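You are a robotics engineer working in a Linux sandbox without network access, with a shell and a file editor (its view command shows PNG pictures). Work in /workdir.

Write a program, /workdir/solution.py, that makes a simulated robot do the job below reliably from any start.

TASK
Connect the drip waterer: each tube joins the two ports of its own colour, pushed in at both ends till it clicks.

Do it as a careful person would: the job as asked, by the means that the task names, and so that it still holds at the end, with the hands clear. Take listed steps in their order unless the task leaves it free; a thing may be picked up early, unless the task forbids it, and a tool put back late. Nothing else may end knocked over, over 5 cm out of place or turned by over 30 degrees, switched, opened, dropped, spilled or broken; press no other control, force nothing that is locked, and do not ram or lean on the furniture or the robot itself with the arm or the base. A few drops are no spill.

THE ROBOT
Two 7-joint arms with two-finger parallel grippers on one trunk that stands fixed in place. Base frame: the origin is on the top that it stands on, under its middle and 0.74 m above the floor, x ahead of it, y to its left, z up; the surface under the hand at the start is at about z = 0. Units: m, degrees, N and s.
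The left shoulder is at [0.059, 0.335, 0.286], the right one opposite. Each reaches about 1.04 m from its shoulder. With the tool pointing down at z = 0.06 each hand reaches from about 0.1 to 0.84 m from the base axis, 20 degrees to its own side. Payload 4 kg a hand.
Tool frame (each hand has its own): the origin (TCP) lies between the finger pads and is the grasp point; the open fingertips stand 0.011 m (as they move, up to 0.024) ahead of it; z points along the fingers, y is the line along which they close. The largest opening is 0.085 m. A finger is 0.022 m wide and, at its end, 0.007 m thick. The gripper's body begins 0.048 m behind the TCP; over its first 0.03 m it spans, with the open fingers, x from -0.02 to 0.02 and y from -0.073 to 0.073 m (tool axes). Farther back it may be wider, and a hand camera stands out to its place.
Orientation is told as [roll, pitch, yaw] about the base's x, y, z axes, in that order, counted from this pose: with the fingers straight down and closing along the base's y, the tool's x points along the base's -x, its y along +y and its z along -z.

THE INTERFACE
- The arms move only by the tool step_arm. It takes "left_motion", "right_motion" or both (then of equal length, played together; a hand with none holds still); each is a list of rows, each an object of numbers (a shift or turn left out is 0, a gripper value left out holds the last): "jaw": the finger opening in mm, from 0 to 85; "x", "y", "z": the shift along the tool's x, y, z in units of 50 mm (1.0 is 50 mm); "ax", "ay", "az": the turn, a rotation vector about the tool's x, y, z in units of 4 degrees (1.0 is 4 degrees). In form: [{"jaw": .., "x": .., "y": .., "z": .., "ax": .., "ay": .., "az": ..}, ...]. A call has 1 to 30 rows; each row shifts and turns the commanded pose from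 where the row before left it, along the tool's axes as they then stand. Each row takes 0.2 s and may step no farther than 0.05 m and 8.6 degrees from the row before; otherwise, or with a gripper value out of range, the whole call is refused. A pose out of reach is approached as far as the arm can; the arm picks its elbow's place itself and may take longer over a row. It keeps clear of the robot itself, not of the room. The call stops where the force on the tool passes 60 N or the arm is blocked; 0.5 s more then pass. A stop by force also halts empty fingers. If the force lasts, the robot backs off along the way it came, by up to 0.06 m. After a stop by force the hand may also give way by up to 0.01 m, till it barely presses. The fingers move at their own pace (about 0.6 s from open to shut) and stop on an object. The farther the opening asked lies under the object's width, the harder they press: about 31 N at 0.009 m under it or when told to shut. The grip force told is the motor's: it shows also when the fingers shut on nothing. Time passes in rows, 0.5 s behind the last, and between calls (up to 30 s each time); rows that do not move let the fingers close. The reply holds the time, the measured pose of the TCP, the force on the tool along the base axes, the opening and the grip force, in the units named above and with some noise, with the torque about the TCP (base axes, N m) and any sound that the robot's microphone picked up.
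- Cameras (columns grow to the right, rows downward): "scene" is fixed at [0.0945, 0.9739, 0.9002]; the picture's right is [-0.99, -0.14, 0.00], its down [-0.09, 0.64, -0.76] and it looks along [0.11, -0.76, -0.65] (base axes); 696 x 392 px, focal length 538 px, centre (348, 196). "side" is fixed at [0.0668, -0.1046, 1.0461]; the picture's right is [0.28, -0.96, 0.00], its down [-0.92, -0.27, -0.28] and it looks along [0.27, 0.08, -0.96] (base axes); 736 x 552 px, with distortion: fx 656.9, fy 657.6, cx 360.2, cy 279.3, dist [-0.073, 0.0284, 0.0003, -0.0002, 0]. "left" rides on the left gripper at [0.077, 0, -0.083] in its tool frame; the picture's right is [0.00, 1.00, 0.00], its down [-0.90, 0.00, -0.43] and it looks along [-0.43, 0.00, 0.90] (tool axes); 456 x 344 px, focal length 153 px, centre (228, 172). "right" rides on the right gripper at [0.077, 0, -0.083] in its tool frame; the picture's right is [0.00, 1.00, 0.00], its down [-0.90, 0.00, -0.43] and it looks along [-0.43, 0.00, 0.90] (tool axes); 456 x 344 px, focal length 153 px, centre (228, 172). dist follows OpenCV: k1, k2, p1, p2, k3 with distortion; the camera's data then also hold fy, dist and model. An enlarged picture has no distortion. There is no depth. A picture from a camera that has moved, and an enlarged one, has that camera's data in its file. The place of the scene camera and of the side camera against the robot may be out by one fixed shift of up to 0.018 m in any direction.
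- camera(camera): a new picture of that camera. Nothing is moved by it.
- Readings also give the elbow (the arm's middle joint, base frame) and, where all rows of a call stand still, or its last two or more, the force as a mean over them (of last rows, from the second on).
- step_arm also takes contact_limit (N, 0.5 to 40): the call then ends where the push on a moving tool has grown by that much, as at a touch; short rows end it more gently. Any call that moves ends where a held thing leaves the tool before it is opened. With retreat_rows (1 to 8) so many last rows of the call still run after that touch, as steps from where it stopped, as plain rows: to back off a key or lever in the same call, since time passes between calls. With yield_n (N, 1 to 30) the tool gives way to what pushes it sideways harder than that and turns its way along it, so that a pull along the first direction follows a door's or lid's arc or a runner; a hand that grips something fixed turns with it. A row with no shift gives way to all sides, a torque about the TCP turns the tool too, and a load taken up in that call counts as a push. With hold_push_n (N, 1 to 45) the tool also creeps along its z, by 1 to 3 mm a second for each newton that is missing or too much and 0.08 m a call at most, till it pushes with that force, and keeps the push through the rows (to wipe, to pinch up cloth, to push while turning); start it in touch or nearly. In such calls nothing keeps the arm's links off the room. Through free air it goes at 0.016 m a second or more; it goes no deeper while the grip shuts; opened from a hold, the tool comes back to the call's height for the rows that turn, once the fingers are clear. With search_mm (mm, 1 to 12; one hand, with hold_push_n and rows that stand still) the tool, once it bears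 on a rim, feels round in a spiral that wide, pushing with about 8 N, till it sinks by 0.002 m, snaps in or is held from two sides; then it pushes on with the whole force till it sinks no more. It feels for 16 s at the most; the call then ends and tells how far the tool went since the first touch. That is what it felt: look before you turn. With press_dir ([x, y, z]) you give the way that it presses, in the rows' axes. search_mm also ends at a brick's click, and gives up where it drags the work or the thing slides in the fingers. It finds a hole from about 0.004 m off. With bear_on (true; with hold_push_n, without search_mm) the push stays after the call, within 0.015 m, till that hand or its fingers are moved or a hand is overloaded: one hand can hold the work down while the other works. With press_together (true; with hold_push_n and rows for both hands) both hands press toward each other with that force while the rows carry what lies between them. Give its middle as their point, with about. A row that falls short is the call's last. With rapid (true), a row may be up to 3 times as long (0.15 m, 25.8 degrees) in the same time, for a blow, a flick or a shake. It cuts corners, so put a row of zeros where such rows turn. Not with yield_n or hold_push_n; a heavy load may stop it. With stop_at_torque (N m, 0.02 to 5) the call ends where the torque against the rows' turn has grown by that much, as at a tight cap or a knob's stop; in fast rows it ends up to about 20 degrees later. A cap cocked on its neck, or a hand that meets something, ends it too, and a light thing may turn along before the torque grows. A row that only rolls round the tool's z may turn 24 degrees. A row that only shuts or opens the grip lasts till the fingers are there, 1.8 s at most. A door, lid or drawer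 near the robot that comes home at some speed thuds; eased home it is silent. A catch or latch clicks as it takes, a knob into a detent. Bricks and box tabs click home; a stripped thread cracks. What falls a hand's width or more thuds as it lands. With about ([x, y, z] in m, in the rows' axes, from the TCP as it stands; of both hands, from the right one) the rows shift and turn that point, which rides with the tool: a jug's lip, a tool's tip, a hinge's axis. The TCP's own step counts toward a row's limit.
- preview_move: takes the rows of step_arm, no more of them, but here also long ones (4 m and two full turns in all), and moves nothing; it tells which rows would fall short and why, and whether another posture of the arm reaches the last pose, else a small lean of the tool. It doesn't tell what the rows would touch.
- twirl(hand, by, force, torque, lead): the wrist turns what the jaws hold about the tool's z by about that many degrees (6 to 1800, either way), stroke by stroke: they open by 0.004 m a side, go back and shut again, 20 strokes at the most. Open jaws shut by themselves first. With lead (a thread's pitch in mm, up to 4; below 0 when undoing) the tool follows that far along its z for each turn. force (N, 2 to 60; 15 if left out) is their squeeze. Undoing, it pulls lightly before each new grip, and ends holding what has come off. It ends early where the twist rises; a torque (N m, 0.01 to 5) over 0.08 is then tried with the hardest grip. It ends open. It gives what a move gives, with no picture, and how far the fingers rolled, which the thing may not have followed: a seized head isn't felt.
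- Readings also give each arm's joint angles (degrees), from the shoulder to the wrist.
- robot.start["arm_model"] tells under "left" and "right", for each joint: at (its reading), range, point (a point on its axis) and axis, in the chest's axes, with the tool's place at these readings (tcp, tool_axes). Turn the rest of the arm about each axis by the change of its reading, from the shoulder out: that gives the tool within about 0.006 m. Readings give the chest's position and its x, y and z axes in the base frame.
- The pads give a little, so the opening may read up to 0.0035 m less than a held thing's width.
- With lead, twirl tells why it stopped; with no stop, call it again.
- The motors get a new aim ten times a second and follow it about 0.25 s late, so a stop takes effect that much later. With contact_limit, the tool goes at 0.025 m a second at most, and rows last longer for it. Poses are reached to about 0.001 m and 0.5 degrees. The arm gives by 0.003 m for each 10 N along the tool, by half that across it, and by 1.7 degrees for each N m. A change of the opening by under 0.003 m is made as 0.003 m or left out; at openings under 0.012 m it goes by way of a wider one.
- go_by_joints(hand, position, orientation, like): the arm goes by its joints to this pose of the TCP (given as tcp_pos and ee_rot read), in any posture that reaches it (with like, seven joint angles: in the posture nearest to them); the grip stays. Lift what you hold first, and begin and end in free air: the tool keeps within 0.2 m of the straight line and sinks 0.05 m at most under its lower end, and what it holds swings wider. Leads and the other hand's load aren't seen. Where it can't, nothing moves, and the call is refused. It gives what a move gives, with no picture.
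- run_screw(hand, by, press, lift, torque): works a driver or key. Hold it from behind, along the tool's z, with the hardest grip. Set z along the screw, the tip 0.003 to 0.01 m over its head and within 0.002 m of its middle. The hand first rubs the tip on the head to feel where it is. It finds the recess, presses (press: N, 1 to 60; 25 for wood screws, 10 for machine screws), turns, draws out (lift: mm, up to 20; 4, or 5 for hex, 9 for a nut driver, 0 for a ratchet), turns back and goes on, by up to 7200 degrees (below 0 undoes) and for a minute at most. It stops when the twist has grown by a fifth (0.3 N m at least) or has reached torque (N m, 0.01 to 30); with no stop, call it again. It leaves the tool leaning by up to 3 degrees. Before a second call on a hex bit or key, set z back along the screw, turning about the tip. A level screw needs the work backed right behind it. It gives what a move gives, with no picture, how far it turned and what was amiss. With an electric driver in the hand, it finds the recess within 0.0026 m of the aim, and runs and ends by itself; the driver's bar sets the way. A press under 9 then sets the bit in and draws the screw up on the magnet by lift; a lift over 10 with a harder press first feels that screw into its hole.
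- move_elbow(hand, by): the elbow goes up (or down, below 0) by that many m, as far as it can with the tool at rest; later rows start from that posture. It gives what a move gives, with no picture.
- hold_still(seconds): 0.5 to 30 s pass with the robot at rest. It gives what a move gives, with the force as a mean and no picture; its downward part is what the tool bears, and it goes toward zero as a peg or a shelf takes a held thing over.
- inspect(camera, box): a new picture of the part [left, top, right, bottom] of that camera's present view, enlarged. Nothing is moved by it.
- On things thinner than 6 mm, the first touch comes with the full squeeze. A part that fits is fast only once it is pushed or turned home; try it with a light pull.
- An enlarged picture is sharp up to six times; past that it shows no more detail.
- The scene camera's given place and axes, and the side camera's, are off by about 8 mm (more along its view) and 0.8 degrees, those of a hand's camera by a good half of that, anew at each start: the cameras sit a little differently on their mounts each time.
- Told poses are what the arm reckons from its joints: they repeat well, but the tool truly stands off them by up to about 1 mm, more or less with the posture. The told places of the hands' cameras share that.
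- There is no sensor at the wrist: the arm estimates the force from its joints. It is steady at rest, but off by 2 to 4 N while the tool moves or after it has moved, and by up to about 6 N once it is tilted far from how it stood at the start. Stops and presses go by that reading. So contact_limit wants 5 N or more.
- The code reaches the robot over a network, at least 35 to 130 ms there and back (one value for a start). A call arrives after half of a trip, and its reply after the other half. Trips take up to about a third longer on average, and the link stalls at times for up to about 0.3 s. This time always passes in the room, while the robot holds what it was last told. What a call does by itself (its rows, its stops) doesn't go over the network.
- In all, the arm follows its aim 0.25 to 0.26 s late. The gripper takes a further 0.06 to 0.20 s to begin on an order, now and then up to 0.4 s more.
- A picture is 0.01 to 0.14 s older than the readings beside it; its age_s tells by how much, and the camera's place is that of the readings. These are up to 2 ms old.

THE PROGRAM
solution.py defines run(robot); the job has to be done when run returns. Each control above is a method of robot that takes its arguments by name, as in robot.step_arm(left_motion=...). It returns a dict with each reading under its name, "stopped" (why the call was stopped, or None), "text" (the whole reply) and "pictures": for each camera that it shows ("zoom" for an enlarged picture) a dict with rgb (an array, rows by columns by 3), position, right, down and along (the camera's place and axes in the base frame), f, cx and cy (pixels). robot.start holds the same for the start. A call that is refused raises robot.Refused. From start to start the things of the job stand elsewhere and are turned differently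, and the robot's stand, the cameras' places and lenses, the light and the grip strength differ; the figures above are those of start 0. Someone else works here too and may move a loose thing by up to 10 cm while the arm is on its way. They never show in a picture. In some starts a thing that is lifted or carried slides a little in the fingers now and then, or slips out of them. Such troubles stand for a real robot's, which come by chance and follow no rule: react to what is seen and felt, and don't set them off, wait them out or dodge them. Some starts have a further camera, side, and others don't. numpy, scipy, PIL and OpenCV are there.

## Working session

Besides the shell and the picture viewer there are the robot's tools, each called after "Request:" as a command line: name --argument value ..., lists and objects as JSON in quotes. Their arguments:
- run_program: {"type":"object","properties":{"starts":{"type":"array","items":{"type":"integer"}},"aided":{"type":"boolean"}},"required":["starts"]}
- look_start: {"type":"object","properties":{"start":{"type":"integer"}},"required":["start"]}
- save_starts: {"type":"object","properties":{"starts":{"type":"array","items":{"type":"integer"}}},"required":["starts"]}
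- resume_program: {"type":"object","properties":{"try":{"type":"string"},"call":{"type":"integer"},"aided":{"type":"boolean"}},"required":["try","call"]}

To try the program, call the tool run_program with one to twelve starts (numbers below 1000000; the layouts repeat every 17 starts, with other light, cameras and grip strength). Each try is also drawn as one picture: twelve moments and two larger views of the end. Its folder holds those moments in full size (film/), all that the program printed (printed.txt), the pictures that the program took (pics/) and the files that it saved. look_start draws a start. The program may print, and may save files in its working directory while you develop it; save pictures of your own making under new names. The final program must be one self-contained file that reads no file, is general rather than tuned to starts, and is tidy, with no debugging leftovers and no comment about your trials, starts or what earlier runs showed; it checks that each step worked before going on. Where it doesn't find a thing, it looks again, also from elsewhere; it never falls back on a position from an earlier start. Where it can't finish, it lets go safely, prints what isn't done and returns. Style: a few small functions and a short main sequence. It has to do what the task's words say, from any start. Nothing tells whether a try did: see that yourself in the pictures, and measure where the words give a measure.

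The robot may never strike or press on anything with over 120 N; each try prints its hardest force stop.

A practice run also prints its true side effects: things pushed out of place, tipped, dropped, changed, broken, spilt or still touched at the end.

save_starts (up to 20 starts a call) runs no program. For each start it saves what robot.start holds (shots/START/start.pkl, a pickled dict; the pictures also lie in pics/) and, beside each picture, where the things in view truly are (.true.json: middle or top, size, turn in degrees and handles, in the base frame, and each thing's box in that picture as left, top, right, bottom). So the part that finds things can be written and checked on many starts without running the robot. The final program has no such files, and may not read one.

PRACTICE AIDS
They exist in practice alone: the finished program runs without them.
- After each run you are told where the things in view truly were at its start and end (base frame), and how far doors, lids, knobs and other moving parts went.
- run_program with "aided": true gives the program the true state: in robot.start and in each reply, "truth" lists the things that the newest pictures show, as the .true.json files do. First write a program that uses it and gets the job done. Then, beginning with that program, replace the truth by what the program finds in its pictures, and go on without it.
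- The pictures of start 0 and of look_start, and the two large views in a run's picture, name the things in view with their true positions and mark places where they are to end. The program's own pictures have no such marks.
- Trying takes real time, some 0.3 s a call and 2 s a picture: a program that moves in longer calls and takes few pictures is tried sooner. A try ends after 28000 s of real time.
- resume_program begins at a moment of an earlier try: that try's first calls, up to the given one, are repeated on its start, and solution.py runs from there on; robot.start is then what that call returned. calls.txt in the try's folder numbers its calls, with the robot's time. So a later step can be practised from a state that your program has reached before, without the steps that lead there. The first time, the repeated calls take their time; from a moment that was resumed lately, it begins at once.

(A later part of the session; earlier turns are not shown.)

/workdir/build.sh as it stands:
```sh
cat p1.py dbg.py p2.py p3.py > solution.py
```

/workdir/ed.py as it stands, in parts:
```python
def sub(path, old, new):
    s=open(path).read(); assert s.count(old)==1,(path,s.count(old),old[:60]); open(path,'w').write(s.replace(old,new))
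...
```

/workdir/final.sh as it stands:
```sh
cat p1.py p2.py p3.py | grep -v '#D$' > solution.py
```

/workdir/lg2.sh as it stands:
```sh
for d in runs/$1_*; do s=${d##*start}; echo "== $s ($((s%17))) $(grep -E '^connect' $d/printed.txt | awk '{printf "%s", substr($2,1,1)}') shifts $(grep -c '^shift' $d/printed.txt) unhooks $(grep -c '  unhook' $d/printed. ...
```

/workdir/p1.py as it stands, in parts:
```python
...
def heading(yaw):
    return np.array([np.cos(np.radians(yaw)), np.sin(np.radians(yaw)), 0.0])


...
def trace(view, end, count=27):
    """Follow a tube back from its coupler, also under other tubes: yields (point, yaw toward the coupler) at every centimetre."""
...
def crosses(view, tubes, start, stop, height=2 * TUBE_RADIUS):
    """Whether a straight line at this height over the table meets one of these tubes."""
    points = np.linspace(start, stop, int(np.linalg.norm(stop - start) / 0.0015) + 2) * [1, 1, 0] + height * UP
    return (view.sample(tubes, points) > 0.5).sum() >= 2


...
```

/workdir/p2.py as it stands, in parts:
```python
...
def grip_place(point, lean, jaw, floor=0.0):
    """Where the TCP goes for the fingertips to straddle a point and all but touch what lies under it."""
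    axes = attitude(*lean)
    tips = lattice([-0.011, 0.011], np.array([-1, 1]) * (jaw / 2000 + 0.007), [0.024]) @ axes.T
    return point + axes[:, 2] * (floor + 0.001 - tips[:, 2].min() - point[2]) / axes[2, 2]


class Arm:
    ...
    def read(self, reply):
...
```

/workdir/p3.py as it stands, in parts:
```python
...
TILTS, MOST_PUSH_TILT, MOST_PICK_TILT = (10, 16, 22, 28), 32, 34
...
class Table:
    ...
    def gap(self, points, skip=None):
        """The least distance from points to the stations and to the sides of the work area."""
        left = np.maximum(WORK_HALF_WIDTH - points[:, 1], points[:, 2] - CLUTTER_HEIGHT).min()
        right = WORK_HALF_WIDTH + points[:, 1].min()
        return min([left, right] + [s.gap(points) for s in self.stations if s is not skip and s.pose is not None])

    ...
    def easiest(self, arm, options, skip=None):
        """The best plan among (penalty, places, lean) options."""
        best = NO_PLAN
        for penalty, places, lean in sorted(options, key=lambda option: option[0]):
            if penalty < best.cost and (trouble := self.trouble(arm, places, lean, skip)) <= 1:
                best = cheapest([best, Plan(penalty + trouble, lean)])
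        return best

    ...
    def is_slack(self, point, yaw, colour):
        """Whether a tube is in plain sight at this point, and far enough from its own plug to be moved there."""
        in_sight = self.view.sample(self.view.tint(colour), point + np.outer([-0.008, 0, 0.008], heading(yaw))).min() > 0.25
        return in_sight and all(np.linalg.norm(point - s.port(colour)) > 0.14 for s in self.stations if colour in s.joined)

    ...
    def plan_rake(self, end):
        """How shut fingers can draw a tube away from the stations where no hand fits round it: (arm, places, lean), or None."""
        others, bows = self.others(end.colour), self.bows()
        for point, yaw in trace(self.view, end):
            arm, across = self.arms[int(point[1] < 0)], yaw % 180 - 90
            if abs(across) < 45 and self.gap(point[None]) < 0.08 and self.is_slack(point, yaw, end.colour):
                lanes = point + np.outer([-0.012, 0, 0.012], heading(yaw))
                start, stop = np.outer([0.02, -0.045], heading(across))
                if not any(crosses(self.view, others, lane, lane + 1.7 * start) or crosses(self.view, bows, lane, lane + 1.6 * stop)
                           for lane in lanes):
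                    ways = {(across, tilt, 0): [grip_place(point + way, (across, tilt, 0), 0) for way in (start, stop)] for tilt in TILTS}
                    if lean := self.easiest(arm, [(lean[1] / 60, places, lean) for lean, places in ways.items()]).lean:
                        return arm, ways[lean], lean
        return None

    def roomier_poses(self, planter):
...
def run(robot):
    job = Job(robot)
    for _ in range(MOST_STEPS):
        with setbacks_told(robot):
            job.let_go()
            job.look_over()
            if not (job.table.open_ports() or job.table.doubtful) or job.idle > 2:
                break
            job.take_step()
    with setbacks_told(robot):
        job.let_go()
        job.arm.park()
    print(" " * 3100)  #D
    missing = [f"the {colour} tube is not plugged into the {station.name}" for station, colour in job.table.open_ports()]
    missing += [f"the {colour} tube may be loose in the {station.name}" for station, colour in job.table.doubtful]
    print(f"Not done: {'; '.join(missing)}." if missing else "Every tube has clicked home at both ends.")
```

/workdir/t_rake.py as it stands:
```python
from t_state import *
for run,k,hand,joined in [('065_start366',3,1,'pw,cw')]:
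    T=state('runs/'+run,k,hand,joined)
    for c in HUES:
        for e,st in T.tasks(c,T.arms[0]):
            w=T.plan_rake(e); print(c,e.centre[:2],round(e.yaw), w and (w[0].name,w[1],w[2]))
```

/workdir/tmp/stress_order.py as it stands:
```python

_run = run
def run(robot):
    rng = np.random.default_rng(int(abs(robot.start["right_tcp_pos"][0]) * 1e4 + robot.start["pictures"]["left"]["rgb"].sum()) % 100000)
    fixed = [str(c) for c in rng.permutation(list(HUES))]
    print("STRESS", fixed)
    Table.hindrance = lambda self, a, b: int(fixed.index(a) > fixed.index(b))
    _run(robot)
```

View /workdir/tmp/a.png

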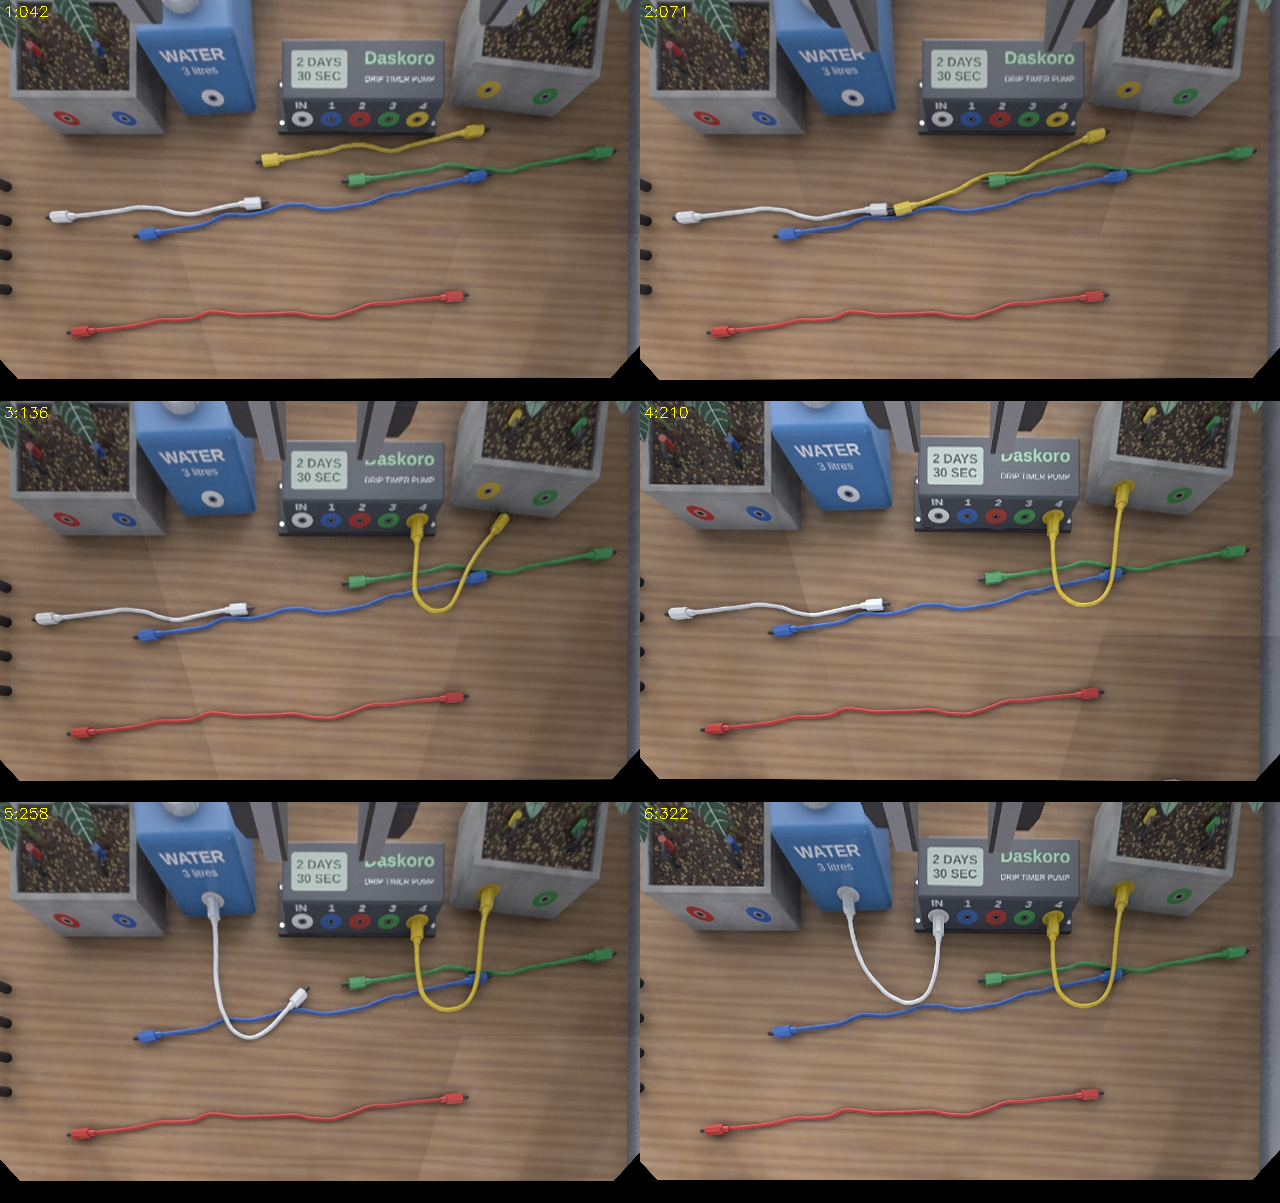

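```bash
cd /workdir; grep -B24 -A14 "did not click" runs/066_start354/printed.txt | cut -c1-170; echo ======; grep -B22 -A16 "is caught" runs/066_start363/printed.txt | cut -c1-190; echo =====; grep -B8 -A5 "found no way" runs/066_start364/printed.txt | cut -c1-170
```

```text
   close [ 0.8276 -3.1978] 2.7 0.89
   grip 0.0151 [-0.   0.2  0.3] [ 1.5 -1.8  2.4]
   hold [ 1.6 -3.8  0.6 -3.8  1.9] 0.57
   again 2.8 0.57 0 0.0
   grip 0.0151 [ 0.2  0.4 -0. ] [ 1.4 -1.4  2.3]
   hold [-0.  -5.  -0.  -5.7  1.7] 0.51
   anew -0.0 0.51 17.7
   hold [ 0.1 -2.1  0.6 -3.5  0.4] 0.61
   socket [-0.    0.25 -0.25] 0.99 1.0
   in [-6.7  0.1 -1.1] [-2.5  0.3  0.4] 
   full [-3.   0.1 -0.6] [-15.1  -1.8   0.9] MORE 
   full [-2.8  0.2 -0.4] [-21.4  -4.    2. ] MORE 
   full [-4.6  0.4 -2.8] [-25.9  -4.5   2. ] MORE TIP
   pushed [-5.2  0.2 -3.3] [-4.7 -1.   1.4] None
   pulled 0.1 1.7
   hold [ 0.  -0.7 -0.3 -2.3  1.1] 0.64
   socket [-0.    0.   -0.25] 0.99 1.0
   in [-7.   0.4 -0.8] [-5.5 -2.9  1.1] 
   full [-3.6  0.1 -0.3] [-17.8  -5.3   2.3] MORE 
   full [-3.5  0.1 -0.1] [-23.5  -6.2   2.5] MORE 
   full [-5.5  0.3 -2.7] [-27.9  -8.3   2.5] MORE TIP
   pushed [-5.9  0.2 -3.2] [-7.2 -2.7  1.5] None
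   pulled 0.1 1.3
   rest at [0.4  0.06] -60
Setback: the white coupler did not click home
   order ['b', 'y', 'g', 'w', 'r'] {'wg': 1, 'yb': 1, 'gy': 2, 'gb': 1}
connect white [0.3951 0.0624] to pump right [-38.  16.   0.] 
   close [-1.0718  0.6713] 3.6 0.87
   grip 0.016 [-0.1 -0.1  0.1] [-1.4 -1.6  1.3]
   hold [  0.1  -0.6   0.1 -18.1   0.6] 0.71
   hold [  0.2  -0.8   0.2 -18.3   0.1] 0.67
   socket [-0.    0.25 -0.25] 0.97 1.0
   in [-6.8  0.3  0.1] [-4.3 -0.5  2.1] 
   full [-0.6  0.2  0.4] [-13.9  -2.    2.3]  
   pushed [-0.8  0.1  0.2] [-6.3 -1.   2.4] snap
   pulled 0.2 1.6
   order ['b', 'y', 'g', 'r'] {'yb': 1, 'gy': 2, 'gb': 1}
rake right [([ 0.4377, -0.157 ,  0.0271]), ([ 0.379 , -0.185 ,  0.0271])] [26. 16.  0.]
   order ['b', 'y', 'g', 'r'] {'yb': 1, 'gy': 2, 'gb': 1}
======
   hold [-3.2 -1.7  0.2 -2.  -0.1] 0.78
   anew -5.0 0.78 15.4
   hold [-0.5 -0.5 -0.1 -0.7  0.1] 0.88
   socket [-0.    0.25 -0.25] 1.0 1.0
   in [-6.6 -0.4 -1.2] [-2.6 -0.3 -2.7] 
   full [-0.1 -0.2 -1. ] [-11.4   2.6  -2.2] MORE 
   full [-0.  -0.2 -0.9] [-15.7   2.6  -2.3] MORE 
   full [-1.8 -0.2 -3. ] [-18.5   3.9  -1.2] MORE TIP
   pushed [-2.2  0.  -3.3] [-4.3 -0.4 -0.3] None
   pulled 0.0 1.5
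     > stopped in row 10 (left hand): the force on the tool changed by as much as was a None [ 0.4599 -0.1343  0.0539] [ 1.8 -1.8 -2.5] 260.0
   hold [-0.2 -0.5  0.2  0.3  3.2] 0.86
   socket [ 0.   0.5 -0.5] 0.99 1.0
   in [-6.1 -0.2 -0.6] [-3.9  1.   0.4] 
   full [-0.4 -0.  -0.4] [-12.8   2.    0.2] MORE 
   full [-0.4 -0.1 -0.3] [-17.4   4.3   1.7] MORE 
   full [-2.  -0.  -2.3] [-19.    5.4   0.3] MORE TIP
   pushed [-2.3  0.2 -2.7] [-4.1  0.3 -0.4] None
   pulled 0.1 2.7
     > stopped in row 11 (left hand): the force on the tool changed by as much as was a None [ 0.46   -0.1345  0.0539] [ 0.7 -0.1  0.1] 277.1
   rest at [ 0.4 -0.2] 0
     > stopped in row 1 (left hand): the force on the tool changed by as much as was as None [ 0.4594 -0.1341  0.0563] [-0.9  0.7  3.1] 280.2
Setback: the tube is caught or has slipped out
   weak survey ['right planter', 'left planter', 'pump', 'canister'] [('white', ([0.6188, 0.075 ]), -176, (0.71)), ('yellow', ([ 0.4383, -0.2579]), 12, (0.61)), ('yellow', ([ 0.4561, -0.1422
   traced [('yellow', ([ 0.4537, -0.1443]), 0)]
reseat yellow pump right 22
   grip 0.0148 [-0.  -0.3 -0.2] [0.6 1.7 0.2]
   hold [ 2.1  0.7  0.1 -0.3  1.6] 0.75
   hold [-0.5  0.6 -0.  -1.7  0. ] 0.82
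   socket [-0.    0.25  0.  ] 0.97 1.0
   in [-6.3  0.2 -0.4] [-5.4  0.  -1.6] 
   full [0.2 0.3 0.1] [-12.   -0.8  -4.5]  
   pushed [-0.   0.3 -0.3] [-5.   0.5 -1.4] snap
   pulled 0.5 2.9
   order ['w', 'g', 'b', 'r'] {'bw': 1}
rake left [([0.3921, 0.0857, 0.0265]), ([0.3316, 0.1094, 0.0265])] [-21.  10.   0.]
   order ['w', 'g', 'b', 'r'] {'bw': 2}
connect white [0.3839 0.2268] to canister left [56. 28.  0.] 
   close [-1.3536 -1.5068] -4.0 0.92
=====
   full [ 0.5  0.1 -0. ] [-10.7   3.   -5.3]  
   pushed [ 0.2  0.1 -0.3] [-5.7  4.1 -0.9] snap
   pulled 0.2 1.5
   order ['r'] {}
   no plan for red [0.1444 0.3161] 98 left planter left  None
   no plan for red [0.1444 0.3161] 98 left planter right  None
   rest at [0.26 0.28] 98
shift red [0.1444 0.3161] 98 right [0.1444 0.3161] [-262.   20.   15.] 22 0
Setback: the right arm found no way: it found no way there; nothing moved
   order ['r'] {}
   no plan for red [0.144  0.3162] 98 left planter left crowded None
   no plan for red [0.144  0.3162] 98 left planter right crowded None
   rest at [0.24 0.26] 98
shift red [0.144  0.3162] 98 right [0.1652 0.2033] [-257.   10.    0.] 13 0
```

```bash
cd /workdir; sed -i 's/    print(" " \* 3100)  #D/    print(" " * 3100)  #D/' p3.py; mkdir -p tmp/keep066; cp p1.py p2.py p3.py tmp/keep066/; sh build.sh; cat tmp/stress_order.py >> solution.py
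```

```text
(no output)
```

Request:
run_program --starts '[346,354,350,349,347,353]'

```text
start 346: the program ran to its end; ended at 707 s after 489 calls; force stops 0; side effects: none; picture: runs/067_start346/film.png
truly, at the start (base frame, m): red tube middle [0.193, 0.015, 0.003]; red coupler middle [0.201, 0.294, 0.007], turned -4.0 degrees; red coupler middle [0.185, -0.264, 0.007], turned -4.0 degrees; blue tube middle [0.293, 0.112, 0.003]; blue coupler middle [0.328, 0.359, 0.007], turned -10.0 degrees; blue coupler middle [0.257, -0.135, 0.007], turned -10.0 degrees; green tube middle [0.332, -0.193, 0.004]; green coupler middle [0.338, -0.008, 0.007], turned -3.0 degrees; green coupler middle [0.326, -0.377, 0.007], turned -3.0 degrees; yellow tube middle [0.437, -0.133, 0.004]; yellow coupler middle [0.422, 0.021, 0.007], turned 4.0 degrees; yellow coupler middle [0.452, -0.286, 0.007], turned 4.0 degrees; white tube middle [0.405, 0.074, 0.004]; white coupler middle [0.41, 0.218, 0.007], turned -3.0 degrees; white coupler middle [0.399, -0.07, 0.007], turned -4.0 degrees; water canister middle [0.573, 0.144, 0.083], turned -94.0 degrees
truly, at the end (base frame, m): red tube middle [0.373, 0.146, 0.017]; red coupler middle [0.482, 0.35, 0.036], turned -88.0 degrees; red coupler middle [0.469, -0.055, 0.036], turned -36.0 degrees; blue tube middle [0.367, 0.123, 0.014]; blue coupler middle [0.487, 0.27, 0.036], turned 98.0 degrees; blue coupler middle [0.469, -0.015, 0.035], turned 11.0 degrees; green tube middle [0.389, -0.214, 0.023]; green coupler middle [0.469, -0.095, 0.035], turned -162.0 degrees; green coupler middle [0.467, -0.324, 0.036], turned -86.0 degrees; yellow tube middle [0.39, -0.197, 0.019]; yellow coupler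 middle [0.469, -0.135, 0.036], turned -102.0 degrees; yellow coupler middle [0.467, -0.245, 0.036], turned -86.0 degrees; white tube middle [0.387, 0.081, 0.025]; white coupler middle [0.448, 0.152, 0.036], turned 89.0 degrees; white coupler middle [0.469, 0.025, 0.035], turned 76.0 degrees
                                                                                                                                                                                                                                                                                                                                                                                                                                                                                                                                                                                                                                                                                                                                                                                                                                                                                                                                                                                                                                                                                                                                                                                                                                                                                                                                                                                                                                                                                                                                                                                                                                                                                                                                                                                                                                                                                                                                                                                                                                                                                                                                                                                           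                                                                                                                                                                                                                                                                                                                                                              
Every tube has clicked home at both ends.

start 354: the program ran to its end; ended at 999 s after 686 calls; force stops 0; side effects: none; picture: runs/067_start354/film.png
truly, at the start (base frame, m): red tube middle [0.233, -0.074, 0.003]; red coupler middle [0.228, 0.206, 0.007], turned -1.0 degrees; red coupler middle [0.239, -0.353, 0.007], turned -1.0 degrees; blue tube middle [0.358, 0.051, 0.005]; blue coupler middle [0.307, 0.295, 0.007], turned 4.0 degrees; blue coupler middle [0.435, -0.185, 0.008], turned 116.0 degrees; green tube middle [0.287, -0.077, 0.004]; green coupler middle [0.318, 0.104, 0.007], turned -11.0 degrees; green coupler middle [0.256, -0.259, 0.007], turned -11.0 degrees; yellow tube middle [0.371, -0.204, 0.004]; yellow coupler middle [0.423, -0.059, 0.007], turned -31.0 degrees; yellow coupler middle [0.32, -0.35, 0.007], turned -23.0 degrees; white tube middle [0.434, 0.264, 0.004]; white coupler middle [0.413, 0.407, 0.007], turned 7.0 degrees; white coupler middle [0.454, 0.121, 0.007], turned 7.0 degrees; water canister middle [0.596, 0.158, 0.083], turned -89.0 degrees
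truly, at the end (base frame, m): red tube middle [0.369, 0.137, 0.013]; red coupler middle [0.474, 0.349, 0.036], turned -83.0 degrees; red coupler middle [0.469, -0.055, 0.035], turned 12.0 degrees; blue tube middle [0.366, 0.117, 0.016]; blue coupler middle [0.488, 0.27, 0.036], turned 106.0 degrees; blue coupler middle [0.468, -0.015, 0.036], turned 20.0 degrees; green tube middle [0.387, -0.212, 0.024]; green coupler middle [0.469, -0.095, 0.036], turned -174.0 degrees; green coupler middle [0.466, -0.32, 0.036], turned -86.0 degrees; yellow tube middle [0.388, -0.194, 0.02]; yellow coupler middle [0.469, -0.135, 0.036], turned -104.0 degrees; yellow coupler middle [0.464, -0.24, 0.036], turned -88.0 degrees; white tube middle [0.398, 0.08, 0.027]; white coupler middle [0.469, 0.156, 0.036], turned -96.0 degrees; white coupler middle [0.469, 0.025, 0.036], turned -78.0 degrees
                                                                                                                                                                                                                                                                                                                                                                                                                                                                                                                                                                                                                                                                                                                                                                                                                                                                                                                                                                                                                                                                                                                                                                                                                                                                                                                                                                                                                                                                                                                                                                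                                                                                                                                                                                                                                                                                                                                                                                                                                                                                                                                                                                                                                                                                                                                                                                                                                                                                                                                                                                         
Every tube has clicked home at both ends.

start 350: the program ran to its end; ended at 844 s after 567 calls; force stops 0; side effects: none; picture: runs/067_start350/film.png
truly, at the start (base frame, m): red tube middle [0.254, 0.12, 0.003]; red coupler middle [0.245, 0.399, 0.007], turned 0.0 degrees; red coupler middle [0.263, -0.16, 0.007], turned 0.0 degrees; blue tube middle [0.293, 0.045, 0.003]; blue coupler middle [0.29, 0.295, 0.007], turned -1.0 degrees; blue coupler middle [0.295, -0.204, 0.007], turned -2.0 degrees; green tube middle [0.374, -0.111, 0.004]; green coupler middle [0.43, 0.065, 0.007], turned -19.0 degrees; green coupler middle [0.318, -0.287, 0.007], turned -20.0 degrees; yellow tube middle [0.386, -0.242, 0.004]; yellow coupler middle [0.364, -0.089, 0.008], turned 97.0 degrees; yellow coupler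 middle [0.407, -0.395, 0.007], turned 6.0 degrees; white tube middle [0.364, 0.156, 0.004]; white coupler middle [0.348, 0.299, 0.007], turned 5.0 degrees; white coupler middle [0.378, 0.012, 0.007], turned 5.0 degrees; silver dragon planter middle [0.588, -0.269, 0.077], turned -89.0 degrees
truly, at the end (base frame, m): red tube middle [0.37, 0.149, 0.019]; red coupler middle [0.47, 0.361, 0.036], turned -118.0 degrees; red coupler middle [0.469, -0.055, 0.036], turned 22.0 degrees; blue tube middle [0.37, 0.149, 0.014]; blue coupler middle [0.476, 0.281, 0.036], turned 103.0 degrees; blue coupler middle [0.469, -0.015, 0.036], turned 18.0 degrees; green tube middle [0.412, -0.215, 0.021]; green coupler middle [0.469, -0.095, 0.036], turned -104.0 degrees; green coupler middle [0.513, -0.311, 0.036], turned -90.0 degrees; yellow tube middle [0.413, -0.198, 0.021]; yellow coupler middle [0.469, -0.135, 0.036], turned 176.0 degrees; yellow coupler middle [0.511, -0.231, 0.036], turned -76.0 degrees; white tube middle [0.402, 0.093, 0.02]; white coupler middle [0.474, 0.158, 0.036], turned 81.0 degrees; white coupler middle [0.469, 0.025, 0.036], turned 89.0 degrees
                                                                                                                                                                                                                                                                                                                                                                                                                                                                                                                                                                                                                                                                                                                                                                                                                                                                                                                                                                                                                                                                                                                                                                                                                                                          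                                                                                                                                                                                                                                                                                                                                                                                                                                                                                                                                                                                                                                                                                                                                                                                                                                                                                                                                                                                                                                                                                                                                                                                                                                                                                               
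Every tube has clicked home at both ends.

start 349: the program ran to its end; ended at 952 s after 657 calls; force stops 0; side effects: none; picture: runs/067_start349/film.png
truly, at the start (base frame, m): red tube middle [0.226, -0.047, 0.003]; red coupler middle [0.248, 0.232, 0.007], turned -6.0 degrees; red coupler middle [0.205, -0.325, 0.007], turned -7.0 degrees; blue tube middle [0.277, 0.1, 0.003]; blue coupler middle [0.291, 0.349, 0.007], turned -5.0 degrees; blue coupler middle [0.263, -0.149, 0.007], turned -5.0 degrees; green tube middle [0.33, -0.212, 0.004]; green coupler middle [0.295, -0.03, 0.007], turned 9.0 degrees; green coupler middle [0.365, -0.393, 0.007], turned 9.0 degrees; yellow tube middle [0.454, -0.271, 0.004]; yellow coupler middle [0.433, -0.118, 0.007], turned 7.0 degrees; yellow coupler middle [0.476, -0.424, 0.007], turned 7.0 degrees; white tube middle [0.405, 0.166, 0.004]; white coupler middle [0.429, 0.309, 0.007], turned -10.0 degrees; white coupler middle [0.382, 0.024, 0.007], turned -11.0 degrees; silver dragon planter middle [0.552, -0.29, 0.077], turned -100.0 degrees
truly, at the end (base frame, m): red tube middle [0.358, 0.128, 0.015]; red coupler middle [0.467, 0.336, 0.036], turned -71.0 degrees; red coupler middle [0.469, -0.054, 0.036], turned -24.0 degrees; blue tube middle [0.372, 0.107, 0.015]; blue coupler middle [0.498, 0.262, 0.036], turned 115.0 degrees; blue coupler middle [0.469, -0.015, 0.036], turned -13.0 degrees; green tube middle [0.389, -0.206, 0.021]; green coupler middle [0.469, -0.095, 0.036], turned -179.0 degrees; green coupler middle [0.471, -0.316, 0.036], turned -101.0 degrees; yellow tube middle [0.398, -0.191, 0.021]; yellow coupler middle [0.469, -0.135, 0.035], turned -92.0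 degrees; yellow coupler middle [0.485, -0.237, 0.036], turned -100.0 degrees; white tube middle [0.399, 0.074, 0.024]; white coupler middle [0.476, 0.136, 0.036], turned -96.0 degrees; white coupler middle [0.469, 0.025, 0.035], turned -19.0 degrees
                                                                                                                                                                                                                                                                                                                                                                                                                                                                                                                                                                                                                                                                                                                                                                                                                                                                                                                                                                                                                                                                                                                                                                                                                                                                                                                                                                                                                                                                                                                                                                                                                                                                                                                                                                                                                                                                                                                                                                                                                                                                                                                                                                                                                                     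                                                                                                                                                                                                                                                                                                                    
Every tube has clicked home at both ends.

start 347: the program ran to its end; ended at 936 s after 623 calls; force stops 0; side effects: none; picture: runs/067_start347/film.png
truly, at the start (base frame, m): red tube middle [0.19, 0.05, 0.003]; red coupler middle [0.142, 0.326, 0.007], turned 8.0 degrees; red coupler middle [0.238, -0.225, 0.007], turned 8.0 degrees; blue tube middle [0.366, 0.148, 0.003]; blue coupler middle [0.424, 0.391, 0.007], turned -15.0 degrees; blue coupler middle [0.308, -0.095, 0.007], turned -16.0 degrees; green tube middle [0.425, -0.081, 0.004]; green coupler middle [0.418, 0.103, 0.007], turned 1.0 degrees; green coupler middle [0.433, -0.265, 0.007], turned 1.0 degrees; yellow tube middle [0.387, -0.214, 0.004]; yellow coupler middle [0.386, -0.059, 0.007], turned -1.0 degrees; yellow coupler middle [0.388, -0.368, 0.007], turned -1.0 degrees; white tube middle [0.309, 0.151, 0.004]; white coupler middle [0.313, 0.296, 0.007], turned -3.0 degrees; white coupler middle [0.305, 0.007, 0.007], turned -3.0 degrees; silver dragon planter middle [0.622, -0.217, 0.077], turned -122.0 degrees
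truly, at the end (base frame, m): red tube middle [0.374, 0.136, 0.016]; red coupler middle [0.48, 0.35, 0.036], turned -79.0 degrees; red coupler middle [0.469, -0.055, 0.036], turned -179.0 degrees; blue tube middle [0.371, 0.12, 0.015]; blue coupler middle [0.496, 0.271, 0.036], turned 107.0 degrees; blue coupler middle [0.469, -0.015, 0.036], turned 21.0 degrees; green tube middle [0.421, -0.202, 0.018]; green coupler middle [0.469, -0.095, 0.036], turned -131.0 degrees; green coupler middle [0.538, -0.283, 0.036], turned -91.0 degrees; yellow tube middle [0.436, -0.192, 0.022]; yellow coupler middle [0.469, -0.135, 0.036], turned -147.0 degrees; yellow coupler middle [0.546, -0.204, 0.036], turned 76.0 degrees; white tube middle [0.386, 0.076, 0.025]; white coupler middle [0.445, 0.148, 0.036], turned -86.0 degrees; white coupler middle [0.469, 0.025, 0.036], turned 79.0 degrees
                                                                                                                                                                                                                                                                                                                                                                                                                                                                                                                                                                                                                                                                                                                                                                                                                                                                                                                                                                                                                                                                                                                                                                                                                                                                                                                                                                                                                                                                                                                                                              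                                                                                                                                                                                                                                                                                                                                                                                                                                                                                                                                                                                                                                                                                                                                                                                                                                                                                                                                                                                           
Every tube has clicked home at both ends.

start 353: the program ran to its end; ended at 707 s after 498 calls; force stops 0; side effects: none; picture: runs/067_start353/film.png
truly, at the start (base frame, m): red tube middle [0.265, 0.091, 0.003]; red coupler middle [0.278, 0.37, 0.007], turned -5.0 degrees; red coupler middle [0.253, -0.188, 0.007], turned -5.0 degrees; blue tube middle [0.345, 0.008, 0.003]; blue coupler middle [0.347, 0.257, 0.007], turned -2.0 degrees; blue coupler middle [0.314, -0.238, 0.007], turned -20.0 degrees; green tube middle [0.297, -0.145, 0.004]; green coupler middle [0.317, 0.038, 0.007], turned -4.0 degrees; green coupler middle [0.279, -0.328, 0.007], turned -5.0 degrees; yellow tube middle [0.377, -0.231, 0.004]; yellow coupler middle [0.431, -0.086, 0.007], turned -22.0 degrees; yellow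 coupler middle [0.323, -0.375, 0.007], turned -22.0 degrees; white tube middle [0.384, 0.168, 0.004]; white coupler middle [0.398, 0.312, 0.007], turned -7.0 degrees; white coupler middle [0.369, 0.024, 0.007], turned -7.0 degrees; water canister middle [0.572, 0.139, 0.083], turned -89.0 degrees
truly, at the end (base frame, m): red tube middle [0.404, 0.144, 0.018]; red coupler middle [0.546, 0.341, 0.036], turned -77.0 degrees; red coupler middle [0.469, -0.055, 0.036], turned 20.0 degrees; blue tube middle [0.404, 0.129, 0.014]; blue coupler middle [0.559, 0.262, 0.036], turned 106.0 degrees; blue coupler middle [0.469, -0.015, 0.035], turned 8.0 degrees; green tube middle [0.374, -0.209, 0.024]; green coupler middle [0.469, -0.095, 0.035], turned -179.0 degrees; green coupler middle [0.435, -0.328, 0.036], turned -91.0 degrees; yellow tube middle [0.378, -0.191, 0.02]; yellow coupler middle [0.469, -0.135, 0.036], turned -103.0 degrees; yellow coupler middle [0.443, -0.248, 0.036], turned -94.0 degrees; white tube middle [0.385, 0.07, 0.025]; white coupler middle [0.447, 0.136, 0.036], turned -95.0 degrees; white coupler middle [0.469, 0.025, 0.035], turned -87.0 degrees
                                                                                                                                                                                                                                                                                                                                                                                                                                                                                                                                                                                                                                                                                                                                                                                                                                                                                                                                                                                                                                                                                                                                                                                                                                                   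                                                                                                                                                                                                                                                                                                                                                                                                                                                                                                                                                                                                                                                                                                                                                                                                                                                                                                                                                                                                                                                                                                                                                                                                                                                                                                      
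Every tube has clicked home at both ends.
```

```bash
cd /workdir; sh lg2.sh 067; for d in runs/067_*; do echo == $d $(grep STRESS $d/printed.txt); grep -B3 -A3 "^rake" $d/printed.txt | grep -v "order" | cut -c1-150; done; grep STRESS runs/063_start{346,354,350}/printed.txt; grep "planter at" runs/067_start347/printed.txt
```

```text
== 346 (6) yywwbbggrr shifts 0 unhooks 0 
== 347 (7) wwyyrrbbgg shifts 3 unhooks 1 
== 349 (9) wwggbbrryy shifts 3 unhooks 0 
1 Setback: the fingers shut to 0.0 mm
== 350 (10) ggbbywwrrry shifts 2 unhooks 0 
1 Setback: the coupler has got away from between the fingers
== 353 (13) yywwbbrrgg shifts 0 unhooks 1 
== 354 (14) yybbwwwrrgg shifts 6 unhooks 3 
2 Setback: the tube does not lie as it seemed to
1 Setback: the coupler has got away from between the fingers
== runs/067_start346 STRESS ['yellow', 'white', 'blue', 'green', 'red']
== runs/067_start347 STRESS ['white', 'yellow', 'red', 'blue', 'green']
== runs/067_start349 STRESS ['white', 'green', 'blue', 'red', 'yellow']
   no plan for yellow [ 0.434  -0.1218] 95 pump left crowded None
   no plan for yellow [ 0.4752 -0.4236] -82 right planter left  None
   no plan for yellow [ 0.434  -0.1218] 95 pump right crowded None
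rake right [([ 0.4639, -0.1991,  0.0265]), ([ 0.4006, -0.214 ,  0.0265])] [13. 10.  0.]
   no plan for yellow [ 0.4684 -0.4095] -64 right planter right  None
   no plan for yellow [ 0.3908 -0.1186] 86 pump left crowded None
--
   no plan for yellow [0.4129 0.0084] 72 pump left crowded [ 0.3969 -0.1239  0.003 ]
   no plan for yellow [0.4129 0.0084] 72 pump right crowded [ 0.3969 -0.1239  0.003 ]
rake right [([ 0.4105, -0.0664,  0.0265]), ([ 0.3461, -0.0574,  0.0265])] [-8. 10.  0.]
   no plan for yellow [ 0.3352 -0.0152] 83 pump left crowded None
   no plan for yellow [ 0.3352 -0.0152] 83 pump right crowded None
== runs/067_start350 STRESS ['green', 'blue', 'yellow', 'white', 'red']
== runs/067_start353 STRESS ['yellow', 'white', 'blue', 'red', 'green']
== runs/067_start354 STRESS ['yellow', 'blue', 'white', 'red', 'green']
   no plan for white [0.4529 0.1218] -86 pump right  None
   no plan for white [0.4139 0.406 ] 98 canister right crowded [0.4382 0.2637 0.003 ]
   no plan for white [0.4529 0.1218] -86 pump left  None
rake left [([0.4332, 0.3836, 0.0265]), ([0.3688, 0.3742, 0.0265])] [ 8. 10.  0.]
   no plan for white [0.3484 0.4009] 105 canister left  [0.4031 0.2361 0.003 ]
   no plan for white [0.451  0.1326] -72 pump right  None
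runs/063_start346/printed.txt:STRESS ['blue', 'white', 'yellow', 'green', 'red']
runs/063_start354/printed.txt:STRESS ['yellow', 'blue', 'white', 'red', 'green']
runs/063_start350/printed.txt:STRESS ['green', 'blue', 'yellow', 'white', 'red']
   left planter at [ 0.4972  0.314  11.6624] was None 
   right planter at [  0.5659  -0.1813 -32.1656] was None 
   right planter at [ 0.5519 -0.2444 -6.303 ] was [  0.5659  -0.1813 -32.1656] 
```

```bash
cd /workdir; cat > t_nudge.py <<'E'
import re,glob,numpy as np
for f in sorted(glob.glob('runs/0[456]*_start*/printed.txt')):
    t=open(f).read()
    for m in re.finditer(r'nudge from \[(.*?)\] to \[(.*?)\]',t):
        a,b=[np.array(g.split(),float) for g in m.groups()]
        name='right' if a[1]<0 else 'left'
        P=[np.array(g.split(),float) for g in re.findall(name+r' planter at \[(.*?)\]',t)]
        mid=lambda p:p[:2]+0.065*np.array([np.cos(np.radians(p[2])),np.sin(np.radians(p[2]))])
        s=int(f.split('start')[1].split('/')[0])
        print(f.split('/')[1],s%17,name,'plan turn %.0f move %.3f'%(b[2]-P[0][2],np.linalg.norm(mid(b)-mid(P[0]))),'got turn %.1f move %.3f'%(P[-1][2]-P[0][2],np.linalg.norm(mid(P[-1])-mid(P[0]))), 'SOMEONE' in t)
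E
python t_nudge.py; grep "nudge\|slid" runs/067_start347/printed.txt
```

```text
042_start169 16 left plan turn -20 move 0.020 got turn -17.7 move 0.019 False
042_start169 16 right plan turn 20 move 0.042 got turn 19.8 move 0.040 False
052_start118 16 left plan turn -20 move 0.020 got turn -15.6 move 0.019 False
052_start118 16 right plan turn 20 move 0.042 got turn 19.8 move 0.039 False
052_start135 16 left plan turn -12 move 0.030 got turn -15.7 move 0.024 False
052_start135 16 right plan turn 24 move 0.042 got turn 20.5 move 0.039 False
052_start138 2 right plan turn 16 move 0.020 got turn 15.0 move 0.016 False
052_start169 16 left plan turn -8 move 0.042 got turn -10.7 move 0.017 False
052_start169 16 right plan turn 24 move 0.042 got turn 20.4 move 0.036 False
058_start240 2 right plan turn 16 move 0.020 got turn 14.2 move 0.018 False
058_start262 7 right plan turn 24 move 0.042 got turn 25.9 move 0.036 False
059_start254 16 left plan turn -20 move 0.020 got turn -17.0 move 0.020 False
059_start254 16 right plan turn 20 move 0.042 got turn 19.1 move 0.036 False
059_start291 2 right plan turn 16 move 0.020 got turn 16.0 move 0.017 False
059_start308 2 right plan turn 16 move 0.020 got turn 14.7 move 0.020 False
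062_start291 2 right plan turn 16 move 0.020 got turn 16.1 move 0.018 False
062_start308 2 right plan turn 16 move 0.020 got turn 14.0 move 0.019 False
062_start325 2 right plan turn 16 move 0.020 got turn 14.3 move 0.019 False
063_start342 2 right plan turn 16 move 0.020 got turn 16.9 move 0.018 False
066_start359 2 right plan turn 16 move 0.020 got turn 15.1 move 0.018 False
066_start364 7 right plan turn 24 move 0.042 got turn 25.2 move 0.035 False
067_start347 7 right plan turn 24 move 0.042 got turn 25.9 move 0.036 False
   nudge options [(-32, (inf)), (-28, (inf)), (-24, (inf)), (-20, (inf)), (-16, (1.75)), (-12, (1.5)), (-8, (1.25))]
   nudge from [  0.5659  -0.1813 -32.1656] to [ 0.5566 -0.2487 -8.1656] [-32.   7.   0.]
   slid [ 0.987  10.4088  0.8383] [-0.4 13.2  2.9] 0.0087
   slid [1.787  4.2088 0.5383] [ 1.1 16.9  3.7] 0.0092
```

```bash
cd /workdir; cat > e1_tmp.py <<'E'
from ed import *
sub('p3.py','''        others, bows = self.others(end.colour), self.bows()
        for point, yaw in trace(self.view, end):
            arm, across = self.arms[int(point[1] < 0)], yaw % 180 - 90
            if abs(across) < 45 and self.gap(point[None]) < 0.08 and self.is_slack(point, yaw, end.colour):
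                lanes = point + np.outer([-0.012, 0, 0.012], heading(yaw))
                start, stop = np.outer([0.02, -0.045], heading(across))
                if not any(crosses(self.view, others, lane, lane + 1.7 * start) or crosses(self.view, bows, lane, lane + 1.6 * stop)
                           for lane in lanes):
                    ways = {(across, tilt, 0): [grip_place(point + way, (across, tilt, 0), 0) for way in (start, stop)] for tilt in TILTS}
                    if lean := self.easiest(arm, [(lean[1] / 60, places, lean) for lean, places in ways.items()]).lean:
                        return arm, ways[lean], lean
        return None
''','''        def is_blocked(lane):
            return crosses(self.view, others, lane, lane + 0.034 * ahead) or crosses(self.view, bows, lane, lane - 0.072 * ahead)

        others, bows = self.others(end.colour), self.bows()
        for point, yaw in trace(self.view, end):
            arm, across = self.arms[int(point[1] < 0)], yaw % 180 - 90
            ahead, leans = heading(across), [(across, tilt, 0) for tilt in TILTS]
            if (abs(across) < 45 and self.gap(point[None]) < 0.08 and self.is_slack(point, yaw, end.colour)
                    and not any(is_blocked(point + aside * heading(yaw)) for aside in (-0.012, 0, 0.012))):
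                places = {lean: [grip_place(point + way * ahead, lean, 0) for way in (0.02, -0.045)] for lean in leans}
                if lean := self.easiest(arm, [(lean[1] / 60, places[lean], lean) for lean in leans]).lean:
                    return arm, places[lean], lean
        return None
''')
E
python e1_tmp.py; sh build.sh; python t_rake.py | head -3; sh final.sh; python t_lint.py; grep -n "log(\|#D\|\.miss\b\|\.force\|stress" solution.py; sed -n '/def descend/,/def draw_out/p' solution.py; awk 'length>140' solution.py | wc -l; mkdir -p tmp/keep068; cp p1.py p2.py p3.py tmp/keep068/; cp solution.py tmp/final_068.py
```

```text
yellow [ 0.4356 -0.1198] 99 ('right', [array([ 0.4552, -0.1419,  0.0265]), array([ 0.3911, -0.1523,  0.0265])], (np.float64(9.213267006397928), 10, 0))
yellow [ 0.4792 -0.4238] -83 ('right', [array([ 0.4651, -0.2001,  0.0271]), array([ 0.4015, -0.2137,  0.0271])], (np.float64(12.136630697339001), 16, 0))
green [ 0.2972 -0.032 ] 103 None
unused def run
unused globals []
write-only attrs []
imports []
162 functions
485:    coarse, fine = (cv2.GaussianBlur(np.log(view.rgb + 20), (0, 0), blur) for blur in (1.5, 1.0))
    def descend(self, place, lean, jaw):
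        """Come down along the fingers to a place, with this opening."""
        self.jaw(jaw)
        above = [place - 0.02 * attitude(*lean)[:, 2]] if self.place[2] > place[2] + 0.03 else []
        for aim in above + [place]:
            self.glide(aim, lean, pace=0.004, contact_limit=8)
            self.rest(0.5)
            if np.linalg.norm(self.place - aim) > 0.0035:
                raise Setback("the fingers met something on their way down")

    def grip(self, place, lean, jaw, width, give=0.0035):
        """Come down to a place and shut the fingers there on something of this width, which may give a little."""
        self.descend(place, lean, jaw)
        if self.jaw(0)["stopped"]:
            raise Setback("the fingers met something as they shut")
        if not width - give < self.opening < width + 0.0022:
            raise Setback(f"the fingers shut to {self.opening * 1000:.1f} mm")

    def draw_out(self, place):
0
```

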